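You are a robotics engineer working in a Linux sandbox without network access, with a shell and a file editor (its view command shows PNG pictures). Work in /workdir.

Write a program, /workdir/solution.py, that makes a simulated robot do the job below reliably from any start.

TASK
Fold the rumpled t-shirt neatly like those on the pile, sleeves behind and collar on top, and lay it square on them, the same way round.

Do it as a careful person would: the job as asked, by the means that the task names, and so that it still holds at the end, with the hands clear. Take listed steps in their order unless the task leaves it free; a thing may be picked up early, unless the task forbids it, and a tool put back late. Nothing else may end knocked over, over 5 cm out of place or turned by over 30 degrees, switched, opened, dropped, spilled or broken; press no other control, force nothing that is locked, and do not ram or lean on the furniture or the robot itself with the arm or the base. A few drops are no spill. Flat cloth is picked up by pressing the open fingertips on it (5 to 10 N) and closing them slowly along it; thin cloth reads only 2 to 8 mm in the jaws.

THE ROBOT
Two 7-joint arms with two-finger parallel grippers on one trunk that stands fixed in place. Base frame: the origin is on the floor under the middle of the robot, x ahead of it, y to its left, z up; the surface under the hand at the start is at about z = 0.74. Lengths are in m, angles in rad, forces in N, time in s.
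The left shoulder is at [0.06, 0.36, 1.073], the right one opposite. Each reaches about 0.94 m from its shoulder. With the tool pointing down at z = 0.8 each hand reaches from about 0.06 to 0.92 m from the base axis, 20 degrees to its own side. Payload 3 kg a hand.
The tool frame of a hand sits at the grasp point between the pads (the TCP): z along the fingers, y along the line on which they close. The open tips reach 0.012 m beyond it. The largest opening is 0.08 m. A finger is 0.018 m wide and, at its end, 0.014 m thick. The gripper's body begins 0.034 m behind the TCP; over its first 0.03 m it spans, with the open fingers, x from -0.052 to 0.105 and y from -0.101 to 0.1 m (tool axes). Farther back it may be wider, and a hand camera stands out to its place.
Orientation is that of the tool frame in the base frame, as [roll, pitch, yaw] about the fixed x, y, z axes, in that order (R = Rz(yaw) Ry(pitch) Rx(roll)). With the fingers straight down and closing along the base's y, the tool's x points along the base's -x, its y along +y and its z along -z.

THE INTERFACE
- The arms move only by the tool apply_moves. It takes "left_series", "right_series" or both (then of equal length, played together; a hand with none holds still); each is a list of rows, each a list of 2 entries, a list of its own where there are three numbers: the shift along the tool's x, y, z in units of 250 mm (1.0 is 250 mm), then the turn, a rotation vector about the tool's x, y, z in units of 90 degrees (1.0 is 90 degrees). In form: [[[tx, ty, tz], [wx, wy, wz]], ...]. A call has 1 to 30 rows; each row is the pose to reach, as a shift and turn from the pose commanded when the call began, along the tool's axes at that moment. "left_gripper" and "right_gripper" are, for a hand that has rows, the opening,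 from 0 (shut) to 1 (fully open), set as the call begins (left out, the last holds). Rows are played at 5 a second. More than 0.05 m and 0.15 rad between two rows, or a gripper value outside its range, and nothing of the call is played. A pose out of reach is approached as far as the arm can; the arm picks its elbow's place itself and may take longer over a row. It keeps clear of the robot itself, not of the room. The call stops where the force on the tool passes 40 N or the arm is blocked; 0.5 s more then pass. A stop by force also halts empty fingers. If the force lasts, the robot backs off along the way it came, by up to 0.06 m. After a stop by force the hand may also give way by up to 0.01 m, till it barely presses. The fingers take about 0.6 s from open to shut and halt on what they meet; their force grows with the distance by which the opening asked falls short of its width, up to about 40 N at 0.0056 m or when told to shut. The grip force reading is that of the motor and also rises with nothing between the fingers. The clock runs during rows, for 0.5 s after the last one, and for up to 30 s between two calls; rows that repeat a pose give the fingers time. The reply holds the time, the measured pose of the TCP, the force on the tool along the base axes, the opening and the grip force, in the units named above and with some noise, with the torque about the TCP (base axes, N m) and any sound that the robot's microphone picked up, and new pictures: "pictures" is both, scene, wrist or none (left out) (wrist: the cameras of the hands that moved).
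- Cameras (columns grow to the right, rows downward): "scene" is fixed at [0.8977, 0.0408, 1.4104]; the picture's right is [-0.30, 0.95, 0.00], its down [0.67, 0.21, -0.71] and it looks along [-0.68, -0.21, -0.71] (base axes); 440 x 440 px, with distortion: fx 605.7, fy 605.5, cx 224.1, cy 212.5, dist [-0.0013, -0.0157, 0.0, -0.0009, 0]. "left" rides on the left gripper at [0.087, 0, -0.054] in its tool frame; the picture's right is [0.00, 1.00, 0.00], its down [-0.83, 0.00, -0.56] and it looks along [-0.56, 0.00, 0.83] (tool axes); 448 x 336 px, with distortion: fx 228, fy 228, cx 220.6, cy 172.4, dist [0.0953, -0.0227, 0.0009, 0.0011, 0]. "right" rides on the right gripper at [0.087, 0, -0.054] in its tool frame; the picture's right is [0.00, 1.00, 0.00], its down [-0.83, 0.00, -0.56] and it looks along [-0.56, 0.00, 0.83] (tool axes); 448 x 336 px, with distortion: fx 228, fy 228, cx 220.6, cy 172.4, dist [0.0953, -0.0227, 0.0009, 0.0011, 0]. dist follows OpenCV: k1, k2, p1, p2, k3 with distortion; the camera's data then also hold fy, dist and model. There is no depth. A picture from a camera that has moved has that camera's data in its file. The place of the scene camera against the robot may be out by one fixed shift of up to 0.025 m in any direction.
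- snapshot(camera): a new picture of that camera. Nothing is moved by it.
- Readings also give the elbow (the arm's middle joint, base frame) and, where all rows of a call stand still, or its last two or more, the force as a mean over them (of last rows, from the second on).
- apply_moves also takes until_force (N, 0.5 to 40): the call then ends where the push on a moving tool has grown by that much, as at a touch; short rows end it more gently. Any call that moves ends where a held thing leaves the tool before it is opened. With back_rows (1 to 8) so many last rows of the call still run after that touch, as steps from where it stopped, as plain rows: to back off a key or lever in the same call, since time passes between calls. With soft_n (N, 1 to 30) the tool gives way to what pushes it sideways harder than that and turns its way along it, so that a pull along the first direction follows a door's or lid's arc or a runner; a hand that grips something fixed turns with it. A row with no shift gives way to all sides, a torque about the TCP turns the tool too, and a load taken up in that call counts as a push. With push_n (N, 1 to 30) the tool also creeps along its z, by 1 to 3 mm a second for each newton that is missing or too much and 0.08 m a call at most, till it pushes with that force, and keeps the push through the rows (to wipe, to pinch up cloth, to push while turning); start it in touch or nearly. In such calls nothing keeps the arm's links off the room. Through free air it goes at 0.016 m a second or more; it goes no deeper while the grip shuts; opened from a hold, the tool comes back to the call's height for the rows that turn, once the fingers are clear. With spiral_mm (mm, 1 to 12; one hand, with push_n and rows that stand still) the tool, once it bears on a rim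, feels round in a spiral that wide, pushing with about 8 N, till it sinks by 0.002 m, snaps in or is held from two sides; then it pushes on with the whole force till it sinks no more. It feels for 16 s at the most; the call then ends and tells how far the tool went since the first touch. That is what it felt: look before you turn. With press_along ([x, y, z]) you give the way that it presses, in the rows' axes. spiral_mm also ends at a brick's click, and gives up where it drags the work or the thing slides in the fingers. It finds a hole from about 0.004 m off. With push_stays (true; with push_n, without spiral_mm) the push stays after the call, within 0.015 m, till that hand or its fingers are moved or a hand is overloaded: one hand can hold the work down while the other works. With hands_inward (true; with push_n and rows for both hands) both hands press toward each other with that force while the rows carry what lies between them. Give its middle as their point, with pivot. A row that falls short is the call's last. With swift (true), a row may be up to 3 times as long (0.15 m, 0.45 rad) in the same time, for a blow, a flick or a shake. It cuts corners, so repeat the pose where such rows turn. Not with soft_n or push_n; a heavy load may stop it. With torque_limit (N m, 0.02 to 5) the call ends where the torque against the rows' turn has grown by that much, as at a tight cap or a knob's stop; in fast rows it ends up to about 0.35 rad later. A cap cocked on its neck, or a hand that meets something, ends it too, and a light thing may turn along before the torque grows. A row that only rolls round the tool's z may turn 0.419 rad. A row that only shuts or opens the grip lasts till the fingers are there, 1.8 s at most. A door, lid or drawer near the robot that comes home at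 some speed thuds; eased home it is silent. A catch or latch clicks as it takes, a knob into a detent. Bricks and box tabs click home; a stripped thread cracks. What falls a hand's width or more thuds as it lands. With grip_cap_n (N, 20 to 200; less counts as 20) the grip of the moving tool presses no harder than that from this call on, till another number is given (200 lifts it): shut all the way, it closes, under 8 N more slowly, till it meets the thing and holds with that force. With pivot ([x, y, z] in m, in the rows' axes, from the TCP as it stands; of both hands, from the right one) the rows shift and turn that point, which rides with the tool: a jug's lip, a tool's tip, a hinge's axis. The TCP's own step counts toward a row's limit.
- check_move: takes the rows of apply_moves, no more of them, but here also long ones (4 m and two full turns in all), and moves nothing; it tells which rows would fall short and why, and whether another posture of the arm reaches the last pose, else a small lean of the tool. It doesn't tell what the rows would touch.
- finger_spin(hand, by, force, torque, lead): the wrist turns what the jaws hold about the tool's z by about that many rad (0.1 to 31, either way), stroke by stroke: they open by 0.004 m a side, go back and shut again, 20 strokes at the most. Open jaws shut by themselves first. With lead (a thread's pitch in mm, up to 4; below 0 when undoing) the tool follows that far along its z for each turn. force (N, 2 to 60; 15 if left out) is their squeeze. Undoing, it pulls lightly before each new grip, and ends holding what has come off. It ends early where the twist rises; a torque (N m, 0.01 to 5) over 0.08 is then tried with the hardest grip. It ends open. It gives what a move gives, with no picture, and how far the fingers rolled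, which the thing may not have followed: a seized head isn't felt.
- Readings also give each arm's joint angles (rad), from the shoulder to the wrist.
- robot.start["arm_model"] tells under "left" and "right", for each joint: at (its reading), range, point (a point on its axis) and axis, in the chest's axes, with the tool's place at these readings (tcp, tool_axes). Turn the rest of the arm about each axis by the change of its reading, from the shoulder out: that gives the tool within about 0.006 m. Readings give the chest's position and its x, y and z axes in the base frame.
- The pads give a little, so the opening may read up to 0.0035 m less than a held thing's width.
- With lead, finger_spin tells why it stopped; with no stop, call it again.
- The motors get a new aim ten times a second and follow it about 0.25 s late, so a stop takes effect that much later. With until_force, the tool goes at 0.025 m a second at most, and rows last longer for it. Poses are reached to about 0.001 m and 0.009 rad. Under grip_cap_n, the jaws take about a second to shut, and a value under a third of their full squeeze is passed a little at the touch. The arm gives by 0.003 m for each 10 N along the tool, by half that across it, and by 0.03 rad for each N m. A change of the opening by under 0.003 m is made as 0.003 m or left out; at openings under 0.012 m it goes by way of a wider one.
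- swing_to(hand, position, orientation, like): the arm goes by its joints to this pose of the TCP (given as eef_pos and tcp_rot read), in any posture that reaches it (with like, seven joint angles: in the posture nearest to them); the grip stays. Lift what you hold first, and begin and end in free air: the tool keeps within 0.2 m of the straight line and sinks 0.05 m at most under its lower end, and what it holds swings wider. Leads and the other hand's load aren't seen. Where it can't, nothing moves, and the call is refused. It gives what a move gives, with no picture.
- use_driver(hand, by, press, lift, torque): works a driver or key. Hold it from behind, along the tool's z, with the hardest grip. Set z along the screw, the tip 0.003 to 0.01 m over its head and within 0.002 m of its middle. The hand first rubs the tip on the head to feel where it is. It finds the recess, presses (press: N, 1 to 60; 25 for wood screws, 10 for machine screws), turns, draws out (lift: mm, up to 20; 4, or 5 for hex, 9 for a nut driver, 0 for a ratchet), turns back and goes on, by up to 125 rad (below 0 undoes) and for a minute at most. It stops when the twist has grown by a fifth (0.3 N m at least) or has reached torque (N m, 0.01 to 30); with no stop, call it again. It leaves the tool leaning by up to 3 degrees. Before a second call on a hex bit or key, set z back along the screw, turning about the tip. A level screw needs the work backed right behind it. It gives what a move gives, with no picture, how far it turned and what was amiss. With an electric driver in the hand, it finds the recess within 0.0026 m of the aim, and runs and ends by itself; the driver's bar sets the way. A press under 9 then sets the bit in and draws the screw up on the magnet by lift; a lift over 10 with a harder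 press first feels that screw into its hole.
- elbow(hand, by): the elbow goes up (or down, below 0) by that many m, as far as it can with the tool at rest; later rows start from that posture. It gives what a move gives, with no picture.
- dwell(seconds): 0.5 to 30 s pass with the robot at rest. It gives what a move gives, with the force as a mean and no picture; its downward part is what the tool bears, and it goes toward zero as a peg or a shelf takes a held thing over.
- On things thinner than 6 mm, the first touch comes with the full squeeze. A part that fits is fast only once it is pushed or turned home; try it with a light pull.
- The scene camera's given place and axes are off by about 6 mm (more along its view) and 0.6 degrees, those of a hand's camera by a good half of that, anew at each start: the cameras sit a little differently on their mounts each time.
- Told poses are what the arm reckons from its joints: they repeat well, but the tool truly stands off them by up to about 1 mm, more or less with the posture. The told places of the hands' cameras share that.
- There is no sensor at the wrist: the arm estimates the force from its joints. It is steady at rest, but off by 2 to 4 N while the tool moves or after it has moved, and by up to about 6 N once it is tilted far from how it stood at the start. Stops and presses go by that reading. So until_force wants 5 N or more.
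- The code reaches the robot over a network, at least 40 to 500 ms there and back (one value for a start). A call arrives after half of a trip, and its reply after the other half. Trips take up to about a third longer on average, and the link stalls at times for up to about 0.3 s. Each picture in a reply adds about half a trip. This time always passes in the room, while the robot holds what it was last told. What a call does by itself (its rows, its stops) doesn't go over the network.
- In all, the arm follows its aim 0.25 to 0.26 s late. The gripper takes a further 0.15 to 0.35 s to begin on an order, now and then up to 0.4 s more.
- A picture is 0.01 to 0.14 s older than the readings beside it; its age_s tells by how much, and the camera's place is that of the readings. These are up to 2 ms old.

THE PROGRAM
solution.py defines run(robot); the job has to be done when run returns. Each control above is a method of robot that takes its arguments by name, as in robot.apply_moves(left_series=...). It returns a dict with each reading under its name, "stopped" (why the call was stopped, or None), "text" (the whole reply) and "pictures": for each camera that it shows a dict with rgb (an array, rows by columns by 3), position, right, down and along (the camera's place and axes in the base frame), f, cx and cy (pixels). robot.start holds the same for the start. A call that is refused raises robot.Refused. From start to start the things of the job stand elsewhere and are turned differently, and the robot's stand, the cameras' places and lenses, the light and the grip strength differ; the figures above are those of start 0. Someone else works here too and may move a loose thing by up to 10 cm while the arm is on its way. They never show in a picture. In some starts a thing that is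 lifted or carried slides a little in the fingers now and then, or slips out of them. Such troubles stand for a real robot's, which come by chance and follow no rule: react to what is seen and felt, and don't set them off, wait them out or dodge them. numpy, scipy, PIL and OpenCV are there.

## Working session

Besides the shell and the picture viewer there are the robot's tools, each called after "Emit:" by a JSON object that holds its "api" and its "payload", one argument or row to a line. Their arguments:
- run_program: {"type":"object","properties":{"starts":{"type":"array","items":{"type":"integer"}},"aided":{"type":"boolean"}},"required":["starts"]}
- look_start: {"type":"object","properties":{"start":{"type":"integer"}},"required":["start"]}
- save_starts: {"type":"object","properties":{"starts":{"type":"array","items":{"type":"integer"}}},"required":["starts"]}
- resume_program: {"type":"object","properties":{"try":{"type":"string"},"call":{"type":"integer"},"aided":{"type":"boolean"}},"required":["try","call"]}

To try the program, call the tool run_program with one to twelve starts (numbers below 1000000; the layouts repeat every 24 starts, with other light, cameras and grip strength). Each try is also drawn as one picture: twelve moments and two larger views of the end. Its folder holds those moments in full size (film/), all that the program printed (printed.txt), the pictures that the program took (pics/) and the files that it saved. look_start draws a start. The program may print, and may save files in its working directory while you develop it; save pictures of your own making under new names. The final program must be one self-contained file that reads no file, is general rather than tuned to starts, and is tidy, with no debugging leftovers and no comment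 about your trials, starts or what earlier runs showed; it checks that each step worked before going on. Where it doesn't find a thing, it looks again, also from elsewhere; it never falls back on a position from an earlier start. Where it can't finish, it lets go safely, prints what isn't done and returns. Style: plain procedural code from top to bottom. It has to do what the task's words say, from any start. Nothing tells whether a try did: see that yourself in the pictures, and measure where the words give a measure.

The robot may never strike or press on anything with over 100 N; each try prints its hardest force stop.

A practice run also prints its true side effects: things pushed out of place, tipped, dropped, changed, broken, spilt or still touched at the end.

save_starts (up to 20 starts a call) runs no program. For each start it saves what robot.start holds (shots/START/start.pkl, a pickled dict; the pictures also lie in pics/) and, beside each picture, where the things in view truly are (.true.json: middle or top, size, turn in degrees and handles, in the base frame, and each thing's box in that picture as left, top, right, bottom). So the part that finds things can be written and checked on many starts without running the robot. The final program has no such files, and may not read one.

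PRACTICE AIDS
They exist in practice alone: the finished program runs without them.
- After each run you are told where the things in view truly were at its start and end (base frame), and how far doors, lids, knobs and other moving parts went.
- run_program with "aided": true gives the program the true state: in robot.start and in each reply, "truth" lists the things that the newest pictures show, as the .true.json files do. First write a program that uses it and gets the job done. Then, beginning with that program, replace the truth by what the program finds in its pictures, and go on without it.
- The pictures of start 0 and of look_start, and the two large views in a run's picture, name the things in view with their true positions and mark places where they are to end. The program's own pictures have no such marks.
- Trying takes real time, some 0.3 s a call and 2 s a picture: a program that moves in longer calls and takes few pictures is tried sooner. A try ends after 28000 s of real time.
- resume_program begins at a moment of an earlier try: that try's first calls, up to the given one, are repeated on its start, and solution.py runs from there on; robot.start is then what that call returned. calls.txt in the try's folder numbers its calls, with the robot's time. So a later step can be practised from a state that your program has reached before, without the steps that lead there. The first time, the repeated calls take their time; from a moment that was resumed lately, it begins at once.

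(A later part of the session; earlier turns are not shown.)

View /workdir/tmp/m.png

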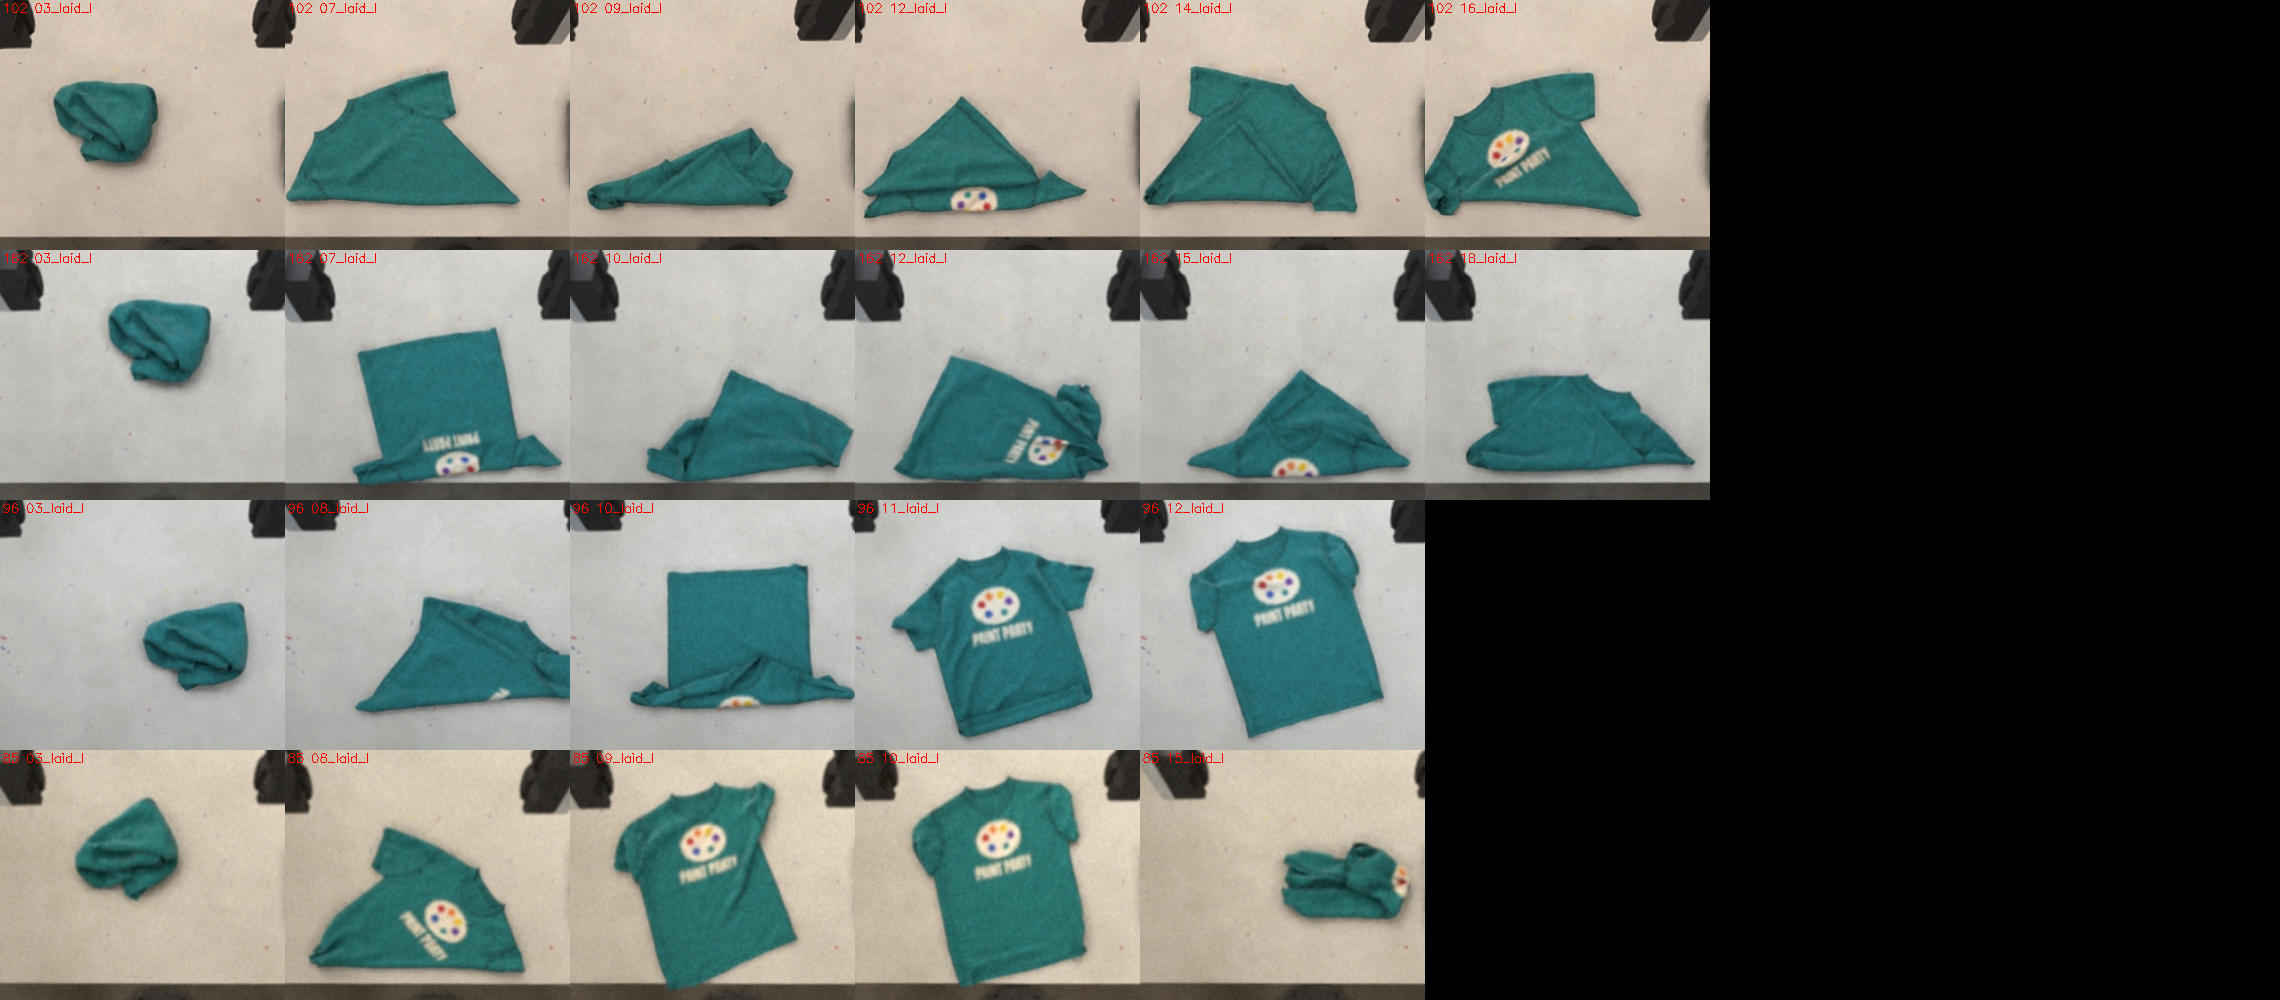

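```bash
cd /workdir; ls dev; wc -l dev/*.py; cat dev/p1_motion.py
```

```text
build.py
e1.py
e2.py
e3.py
endshow.py
exp.sh
expshow.py
far.py
fit.py
fitshow.py
kin.py
lib.py
mock.py
mont.py
old_p3.txt
p1_motion.py
p2_vision.py
p3_steps.py
p9_dev.py
planshow.py
seq.sh
show.py
t1.py
t2.py
t3.py
t4.py
t5.py
t6.py
tr.py
variants.py
x_exp.py
x_far.py
x_fin.py
x_pinch.py
x_probe.py
x_swing.py
   11 dev/build.py
   17 dev/e1.py
   23 dev/e2.py
   40 dev/e3.py
   30 dev/endshow.py
   11 dev/expshow.py
   13 dev/far.py
   60 dev/fit.py
   20 dev/fitshow.py
   42 dev/kin.py
   12 dev/lib.py
   72 dev/mock.py
   14 dev/mont.py
  242 dev/p1_motion.py
  189 dev/p2_vision.py
  566 dev/p3_steps.py
   31 dev/p9_dev.py
   37 dev/planshow.py
   29 dev/show.py
   14 dev/t1.py
   15 dev/t2.py
   13 dev/t3.py
   18 dev/t4.py
   26 dev/t5.py
   12 dev/t6.py
    6 dev/tr.py
    5 dev/variants.py
   83 dev/x_exp.py
   50 dev/x_far.py
   30 dev/x_fin.py
   44 dev/x_pinch.py
   26 dev/x_probe.py
   15 dev/x_swing.py
 1816 total
import cv2
import numpy as np
from scipy.ndimage import median_filter
from scipy.spatial.transform import Rotation as Rot

HANDS = ("left", "right")
SIDE = {"left": 1.0, "right": -1.0}
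OTHER = {"left": "right", "right": "left"}
DOWN = np.diag([-1.0, 1.0, -1.0])
TIP = 0.012                    # the fingertips reach this far beyond the TCP
S = {}                         # the robot, its newest readings, and what is known of the room


class Trouble(Exception):
    """A step did not work."""


# ---------------------------------------------------------------- arms
# A pose is [x, y, z, yaw, lean about x, lean about y] (m, degrees); all angles 0 is fingers down, camera towards the robot.

def unit(v):
    return np.asarray(v, float) / max(np.linalg.norm(v), 1e-9)


def heading(v):
    return float(np.degrees(np.arctan2(v[1], v[0])))


def along(angle):
    return np.array([np.cos(np.radians(angle)), np.sin(np.radians(angle))])


def wrap(angle):
    return (angle + 180) % 360 - 180


def pose(xy, z, yaw, lean=(0, 0)):
    return np.array([xy[0], xy[1], z, yaw, lean[0], lean[1]], float)


def axes(q):
    return (Rot.from_rotvec([q[4], q[5], 0], degrees=True) * Rot.from_euler("z", q[3], degrees=True)).as_matrix() @ DOWN


def shoulder(hand):
    return np.array([0.06, 0.36 * SIDE[hand], 1.073])


def easy_yaw(hand, xy):
    """The yaw in the middle of the last joint's range."""
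    return heading(np.asarray(xy[:2]) - shoulder(hand)[:2]) - 45 * SIDE[hand]


def stretch_of(hand, q):
    """Distance from shoulder to wrist; the arm manages 0.215 to 0.719 m."""
    z = axes(q)[:, 2]
    c = q[:3] - 0.207 * z - shoulder(hand)
    return np.hypot(c @ z, np.linalg.norm(c - (c @ z) * z) - 0.088)


def lean_of(q):
    return np.linalg.norm(q[4:])


def in_reach(hand, q):
    return 0.245 < stretch_of(hand, q) < 0.695 + 0.0003 * lean_of(q)


def reachable(hand, q, about=None):
    """The pose, leant (about the given axis, if any) no more than the arm needs to get there."""
    out = unit(q[:2] - shoulder(hand)[:2])
    way = np.array([out[1], -out[0]])
    if about is not None:
        way = about * np.sign(about @ way + 1e-9)
    q = q.copy()
    for _ in range(90):
        if in_reach(hand, q) or lean_of(q) > 67:
            break
        q[4:] += way if stretch_of(hand, q) > 0.5 else -way
    return q


def tip_pose(hand, xy, z, yaw, lean=(0, 0), about=None):
    """The pose with the fingertips at that place."""
    easy = easy_yaw(hand, xy)
    q = pose(xy, z, easy + wrap(yaw - easy), lean)
    for _ in range(2):
        q[:3] = [*xy, z] - TIP * axes(q)[:, 2]
        q = reachable(hand, q, about)
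    return q


def measured(hand):
    p = np.array(S["now"][hand + "_eef_pos"], float)
    R = Rot.from_euler("xyz", S["now"][hand + "_tcp_rot"]).as_matrix()
    lean = unit(np.cross([0, 0, -1], R[:, 2])) * np.degrees(np.arccos(np.clip(-R[2, 2], -1, 1)))
    yaw = heading(Rot.from_rotvec(-lean, degrees=True).apply(-R[:, 0]))
    middle = easy_yaw(hand, p)
    return pose(p, p[2], middle + wrap(yaw - middle), lean)


def at(hand):
    return S["aim"][hand].copy()


def raised(q, dz):
    return q + [0, 0, dz, 0, 0, 0]


def backed(q, distance):
    return q - [*(distance * axes(q)[:, 2]), 0, 0, 0]


def turn_between(a, b):
    return Rot.from_matrix(axes(a).T @ axes(b)).as_rotvec()


def play(rows, grip=None, **options):
    """Plays rows of poses, one list for each hand; False if the arms were stopped or fell short."""
    for i in range(0, len(next(iter(rows.values()))), 30):
        call = dict(options)
        for hand, path in rows.items():
            base = at(hand)
            call[hand + "_series"] = [[(axes(base).T @ (q - base)[:3] / 0.25).tolist(),
                                       (turn_between(base, q) / (np.pi / 2)).tolist()] for q in path[i:i + 30]]
            if grip and hand in grip and i == 0:
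                call[hand + "_gripper"] = float(grip[hand])
        try:
            S["now"] = S["robot"].apply_moves(**call)
        except S["robot"].Refused as refusal:
            raise Trouble(str(refusal)) from None
        arrived = not S["now"]["stopped"]
        for hand, path in rows.items():
            want, got = path[i:i + 30][-1], measured(hand)
            miss, twist = np.linalg.norm((want - got)[:3]), np.linalg.norm(turn_between(want, got))
            S["aim"][hand] = want if miss < 0.007 and twist < 0.04 and not S["now"]["stopped"] and "push_n" not in options else got
            arrived &= miss < 0.025 and twist < 0.2
        note(rows, i, arrived, options)  #DEV
        if not arrived:
            return False
    return True


def go(goals, grip=None, step=0.045, wait=0, hold=0, **options):
    """Moves the hands in step through their way points; wait and hold are rows at rest before and after."""
    goals = {hand: np.atleast_2d(g) for hand, g in goals.items()}
    legs = max(len(g) for g in goals.values())
    rows = {hand: [at(hand)] * (wait + 1) for hand in goals}
    for k in range(legs):
        ends = {hand: (rows[hand][-1], g[min(k, len(g) - 1)]) for hand, g in goals.items()}
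        ends = {hand: (a, reachable(hand, b)) for hand, (a, b) in ends.items()}
        n = max(max(np.linalg.norm((b - a)[:3]) / step, np.linalg.norm((b - a)[3:]) / 8.2) for a, b in ends.values())
        for n in range(max(1, int(np.ceil(n))), 400):
            leg = {hand: [a] + [reachable(hand, a + (b - a) * j / n) for j in range(1, n + 1)] for hand, (a, b) in ends.items()}
            if all(np.linalg.norm(turn_between(a, b)) < 0.147 for path in leg.values() for a, b in zip(path, path[1:])):
                break
        for hand in goals:
            rows[hand] += leg[hand][1:]
    return play({hand: path[1:] + path[-1:] * hold for hand, path in rows.items()}, grip, **options)


def move(goals, **options):
    if not go(goals, **options):
        raise Trouble(S["now"]["stopped"] or "an arm fell short")


def through(stages, **options):
    """Moves through stages, each of which has a pose for every moving hand."""
    move({hand: [stage[hand] for stage in stages] for hand in stages[0]}, **options)


def swing(hand, q):
    """Takes an empty hand to the pose by its joints, into the plain posture: elbow up, and no joint wound round."""
    out = np.radians(heading(q[:2] - shoulder(hand)[:2]))
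    plain = [-SIDE[hand] * out, 0.3, 0, 2.0, 0, 0.8, SIDE[hand] * np.radians(q[3] - easy_yaw(hand, q)) - np.pi / 4]
    try:
        S["now"] = S["robot"].swing_to(hand=hand, position=q[:3].tolist(), like=[float(angle) for angle in plain],
                                       orientation=Rot.from_matrix(axes(q)).as_euler("xyz").tolist())
    except S["robot"].Refused as refusal:
        log("REFUSED", hand, np.round(q, 2), str(refusal)[:300])  #DEV
        return go({hand: q})
    S["aim"][hand] = measured(hand)
    note({hand: [q]}, 0, not S["now"]["stopped"], {})  #DEV
    return not S["now"]["stopped"]


def swing_all(goals):
    """Swings the hands one by one; one that is held up tries again after the other."""
    for hand in [hand for hand, q in goals.items() if not swing(hand, reachable(hand, q))]:
        if not swing(hand, reachable(hand, goals[hand])):
            raise Trouble(S["now"]["stopped"] or "an arm fell short")


def drop_elbow(hand):
    """Swings the elbow out to the shoulder's height, which turns the wrist away from the other arm."""
    try:
        S["now"] = S["robot"].elbow(hand=hand, by=float(min(-0.02, shoulder(hand)[2] + 0.02 - S["now"][hand + "_elbow"][2])))
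        note({h: [at(h)] for h in HANDS}, 0, not S["now"]["stopped"], {})  #DEV
    except S["robot"].Refused as refusal:
        print(refusal)


def above_things(hand):
    return raised(at(hand), max(0, S["table"] + 0.16 - at(hand)[2]))


def parking(hand):
    y = 0.42 + S["aside"] if hand == "left" else -0.42
    return pose([0.36, y], S["table"] + 0.40, -45 * SIDE[hand])


def travel(goals):
    """Takes empty hands up, opens them and brings them to those poses."""
    if not go({hand: [above_things(hand), q] for hand, q in goals.items()}, grip={hand: 1 for hand in goals}, hold=1):
        swing_all(goals)


def holds(hand):
    return 0.0008 < S["now"][hand + "_width"] < 0.02


def check_hold(hands):
    if not all(holds(hand) for hand in hands):
        raise Trouble("the shirt slipped")


def press(hands):
    """Lets the fingertips creep down till they bear on something."""
    for _ in range(8):
        before = {hand: at(hand)[2] for hand in hands}
        play({hand: [raised(at(hand), -0.001)] * 6 for hand in hands}, push_n=7.5)
        hands = [hand for hand in hands if before[hand] - at(hand)[2] > 0.002
                 and not (at(hand)[2] < S["table"] + TIP + 0.007 and S["now"][hand + "_ft_force"][2] > 5)]
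        if not hands:
            return


def height_at(xy, guess):
    """Feels for the surface there."""
    move({"right": [tip_pose("right", xy, guess + up, 0) for up in (0.15, 0.018)]}, grip={"right": 0.4})
    press(["right"])
    return at("right")[2] - TIP + 0.001
```

```bash
cd /workdir; cat dev/p2_vision.py
```

```text
# ---------------------------------------------------------------- pictures
# Pictures are redrawn as maps of a level plane: up is +x, left is +y.

RES, X0, X1, Y0, Y1 = 0.002, 0.12, 1.16, -0.80, 0.90
MAP = (round((X1 - X0) / RES), round((Y1 - Y0) / RES))


def to_xy(px):
    px = np.asarray(px, float)
    return np.stack([X1 - px[..., 1] * RES, Y1 - px[..., 0] * RES], -1)


def to_px(xy):
    xy = np.asarray(xy, float)
    return np.stack([(Y1 - xy[..., 1]) / RES, (X1 - xy[..., 0]) / RES], -1)


GRID = to_xy(np.stack(np.meshgrid(np.arange(MAP[1]), np.arange(MAP[0])), -1))


def map_of(pic, z):
    d = np.dstack([GRID, np.full(MAP, z)]) - pic["position"]
    depth = np.maximum(d @ pic["along"], 1e-6)
    x, y = d @ pic["right"] / depth, d @ pic["down"] / depth
    k1, k2, p1, p2, k3 = pic["dist"]
    r2 = np.minimum(x * x + y * y, 3.0)
    gain = 1 + k1 * r2 + k2 * r2 ** 2 + k3 * r2 ** 3
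    u = (x * gain + 2 * p1 * x * y + p2 * (r2 + 2 * x * x)) * pic["f"] + pic["cx"]
    v = (y * gain + 2 * p2 * x * y + p1 * (r2 + 2 * y * y)) * pic["fy"] + pic["cy"]
    u[r2 > 2.2] = -10
    return cv2.remap(pic["rgb"], u.astype(np.float32), v.astype(np.float32), cv2.INTER_LINEAR)


def raster(outline):
    return cv2.fillPoly(np.zeros(MAP, np.uint8), [np.round(to_px(outline) * 8).astype(np.int32)], 1, shift=3) > 0


def area_of(outline):
    return cv2.contourArea(outline.astype(np.float32))


def dyed(rgb):
    """Where the picture has the shirts' colour."""
    f = cv2.GaussianBlur(rgb.astype(np.float32), (0, 0), 0.8)
    return (f[..., 1] + f[..., 2] - 2 * f[..., 0]) / (f.sum(-1) + 15) > 0.24


def grown(mask, radius):
    return cv2.distanceTransform((~mask).astype(np.uint8), cv2.DIST_L2, 5) * RES <= radius


def shrunk(mask, radius):
    return ~grown(~mask, radius)


def patches(mask):
    """The mask without specks and small gaps."""
    return shrunk(grown(cv2.morphologyEx(mask.astype(np.uint8), cv2.MORPH_OPEN, np.ones((3, 3))) > 0, 0.016), 0.016)


def bridged(rgb, mask):
    """The mask with those bays filled where the print runs over an edge."""
    f = cv2.GaussianBlur(rgb.astype(np.float32), (0, 0), 0.8)
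    hue = f / (f.sum(-1, keepdims=True) + 15)
    bare = np.median(hue[grown(mask, 0.05) & ~mask], axis=0) if mask.any() else 0
    inked = (abs(hue - bare).sum(-1) > 0.1) & (f.sum(-1) > 120) & ~grown(mask, 0.005)
    count, bays = cv2.connectedComponents((shrunk(grown(mask, 0.15), 0.15) & ~grown(mask, 0.002)).astype(np.uint8))
    for bay in np.flatnonzero(np.bincount(bays[inked], minlength=count)[1:] > 20) + 1:
        mask = mask | raster(cv2.convexHull(GRID[grown(bays == bay, 0.003)].astype(np.float32))[:, 0])
    return mask


def outlines(mask):
    """The outlines of the patches, largest first."""
    found = [to_xy(c[:, 0]) for c in cv2.findContours(mask.astype(np.uint8), cv2.RETR_EXTERNAL, cv2.CHAIN_APPROX_NONE)[0]]
    return sorted((c for c in found if area_of(c) > 0.006), key=area_of, reverse=True)


def view_pose(xy, height, slant):
    """The pose from which a hand's camera, at that height and slanting forward so far, has xy in its middle."""
    q = pose([0, 0], 0, 0, (0, 34 - slant))
    q[:3] = np.array([xy[0] - height * np.tan(np.radians(slant)), xy[1], S["table"] + height]) - axes(q) @ [0.087, 0, -0.054]
    return q


def picture(hand, tag=""):
    reply = S["robot"].snapshot(camera=hand)
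    keep(reply, hand, tag)  #DEV
    return reply["pictures"][hand]


# ---------------------------------------------------------------- the shirt's pattern
# (u, v) are across the shirt from its middle, and down it from the tips of the collar.

HALF = np.array([[0, 0.018], [0.028, 0.014], [0.05, 0.0], [0.092, 0.022], [0.135, 0.045], [0.19, 0.078],
                 [0.242, 0.112], [0.194, 0.192], [0.157, 0.183], [0.152, 0.432], [0, 0.432]])
PATTERN = np.vstack([HALF, HALF[-2:0:-1] * [-1, 1]])
LENGTH = HALF[-1, 1]
FOLDED = 0.53 * LENGTH         # from the collar to the fold across


def resample(outline, step=0.005):
    """Evenly spaced points of a closed outline, and their outward normals."""
    q = np.vstack([outline, outline[:1]])
    s = np.r_[0, np.cumsum(np.linalg.norm(np.diff(q, axis=0), axis=1))]
    t = np.arange(0, s[-1] - step / 2, step)
    p = np.column_stack([np.interp(t, s, q[:, 0]), np.interp(t, s, q[:, 1])])
    d = np.roll(p, -2, 0) - np.roll(p, 2, 0)
    n = np.column_stack([d[:, 1], -d[:, 0]]) / np.maximum(np.linalg.norm(d, axis=1, keepdims=True), 1e-9)
    return p, n * np.sign(np.sum(q[:-1, 0] * q[1:, 1] - q[1:, 0] * q[:-1, 1]))


EDGE, NORMAL = resample(PATTERN)


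def rot2(angle):
    c, s = along(angle)
    return np.array([[c, -s], [s, c]])


def place(frame, uv):
    """Pattern to base; a frame is [x, y of the collar, heading in which the collar points]; +u is then to the left."""
    return np.asarray(uv, float) @ rot2(frame[2] + 90).T + frame[:2]


def unplace(frame, xy):
    return (np.asarray(xy, float) - frame[:2]) @ rot2(frame[2] + 90)


def match(frame, edge, normal, points, normals):
    P, N = place(frame, edge), normal @ rot2(frame[2] + 90).T
    D = np.linalg.norm(P[:, None] - points[None], axis=2) + 0.05 * (N @ normals.T < 0.75)
    return P, N, points[D.argmin(1)], D.min(1)


def refine(frame, edge, normal, points, normals):
    frame = np.array(frame, float)
    for scale in (0.02, 0.015, 0.01, 0.01, 0.007, 0.007):
        P, N, Q, d = match(frame, edge, normal, points, normals)
        w = np.exp(-0.5 * (d / scale) ** 2) + 1e-9
        c = w @ P / w.sum()
        A = np.column_stack([N, N[:, 1] * (P - c)[:, 0] - N[:, 0] * (P - c)[:, 1]])
        x = np.linalg.solve((A.T * w) @ A + np.diag([0.3, 0.3, 0.003]), (A.T * w) @ np.sum((Q - P) * N, 1))
        frame[:2] = rot2(np.degrees(x[2])) @ (frame[:2] - c) + c + x[:2]
        frame[2] = wrap(frame[2] + np.degrees(x[2]))
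    return frame


def fit_pattern(outline):
    """Lays the flat pattern where it explains most of the outline."""
    points, normals = resample(outline)
    weight = np.where(EDGE[:, 1] < 0.2, 1.0, 0.6)
    cloth, middle, seeds, best = raster(outline), outline.mean(0), [], None
    for angle in range(0, 360, 6):
        R = rot2(angle + 90)
        i, j = np.nonzero(NORMAL @ R.T @ normals.T > 0.97)
        t = points[j] - (EDGE[i] - [0, 0.2]) @ R.T - middle
        votes = cv2.GaussianBlur(np.histogram2d(t[:, 0], t[:, 1], 75, [[-0.3, 0.3]] * 2, weights=weight[i])[0], (0, 0), 1.0)
        peak = (np.array(np.unravel_index(votes.argmax(), votes.shape)) + 0.5) * 0.008 - 0.3
        seeds.append((votes.max(), [*(middle + peak - R @ [0, 0.2]), angle]))
    for _, frame in sorted(seeds, reverse=True)[:16]:
        frame = refine(frame, EDGE, NORMAL, points, normals)
        off = match(frame, EDGE, NORMAL, points, normals)[3]
        flat = raster(place(frame, PATTERN))
        outside = (cloth & ~flat).sum() / cloth.sum()
        score = weight @ np.exp(-0.5 * (off / 0.008) ** 2) / weight.sum() - 0.5 * outside
        if best is None or score > best["score"]:
            best = dict(frame=frame, score=score, outside=outside, cover=(cloth & flat).sum() / flat.sum())
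    return dict(best, sure=best["cover"] > 0.44 and best["score"] > (0.27 if best["cover"] > 0.7 else 0.33))


def crossing(uv, axis, value):
    """The least and the greatest other coordinate at which an outline passes that u (axis 0) or v (axis 1)."""
    on = uv[abs(uv[:, axis] - value) < 0.004, 1 - axis]
    if not len(on):
        raise Trouble("the shirt is out of shape")
    return np.array([on.min(), on.max()])


def neck_of(outline, frame):
    """The middle between the collar's tips, and how far the outline there strays from the pattern."""
    points, normals = resample(outline)
    uv = unplace(frame, points)
    collar = (abs(EDGE[:, 0]) < 0.08) & (EDGE[:, 1] < 0.1)
    top = uv[abs(uv[:, 0]) < 0.07, 1].min()
    found = [refine([*place(frame, [u, top]), frame[2]], EDGE[collar], NORMAL[collar], points, normals) for u in (-0.02, 0, 0.02)]
    misfit = [match(f, EDGE[collar], NORMAL[collar], points, normals)[3].mean() for f in found]
    return found[np.argmin(misfit)][:2], min(misfit)
```

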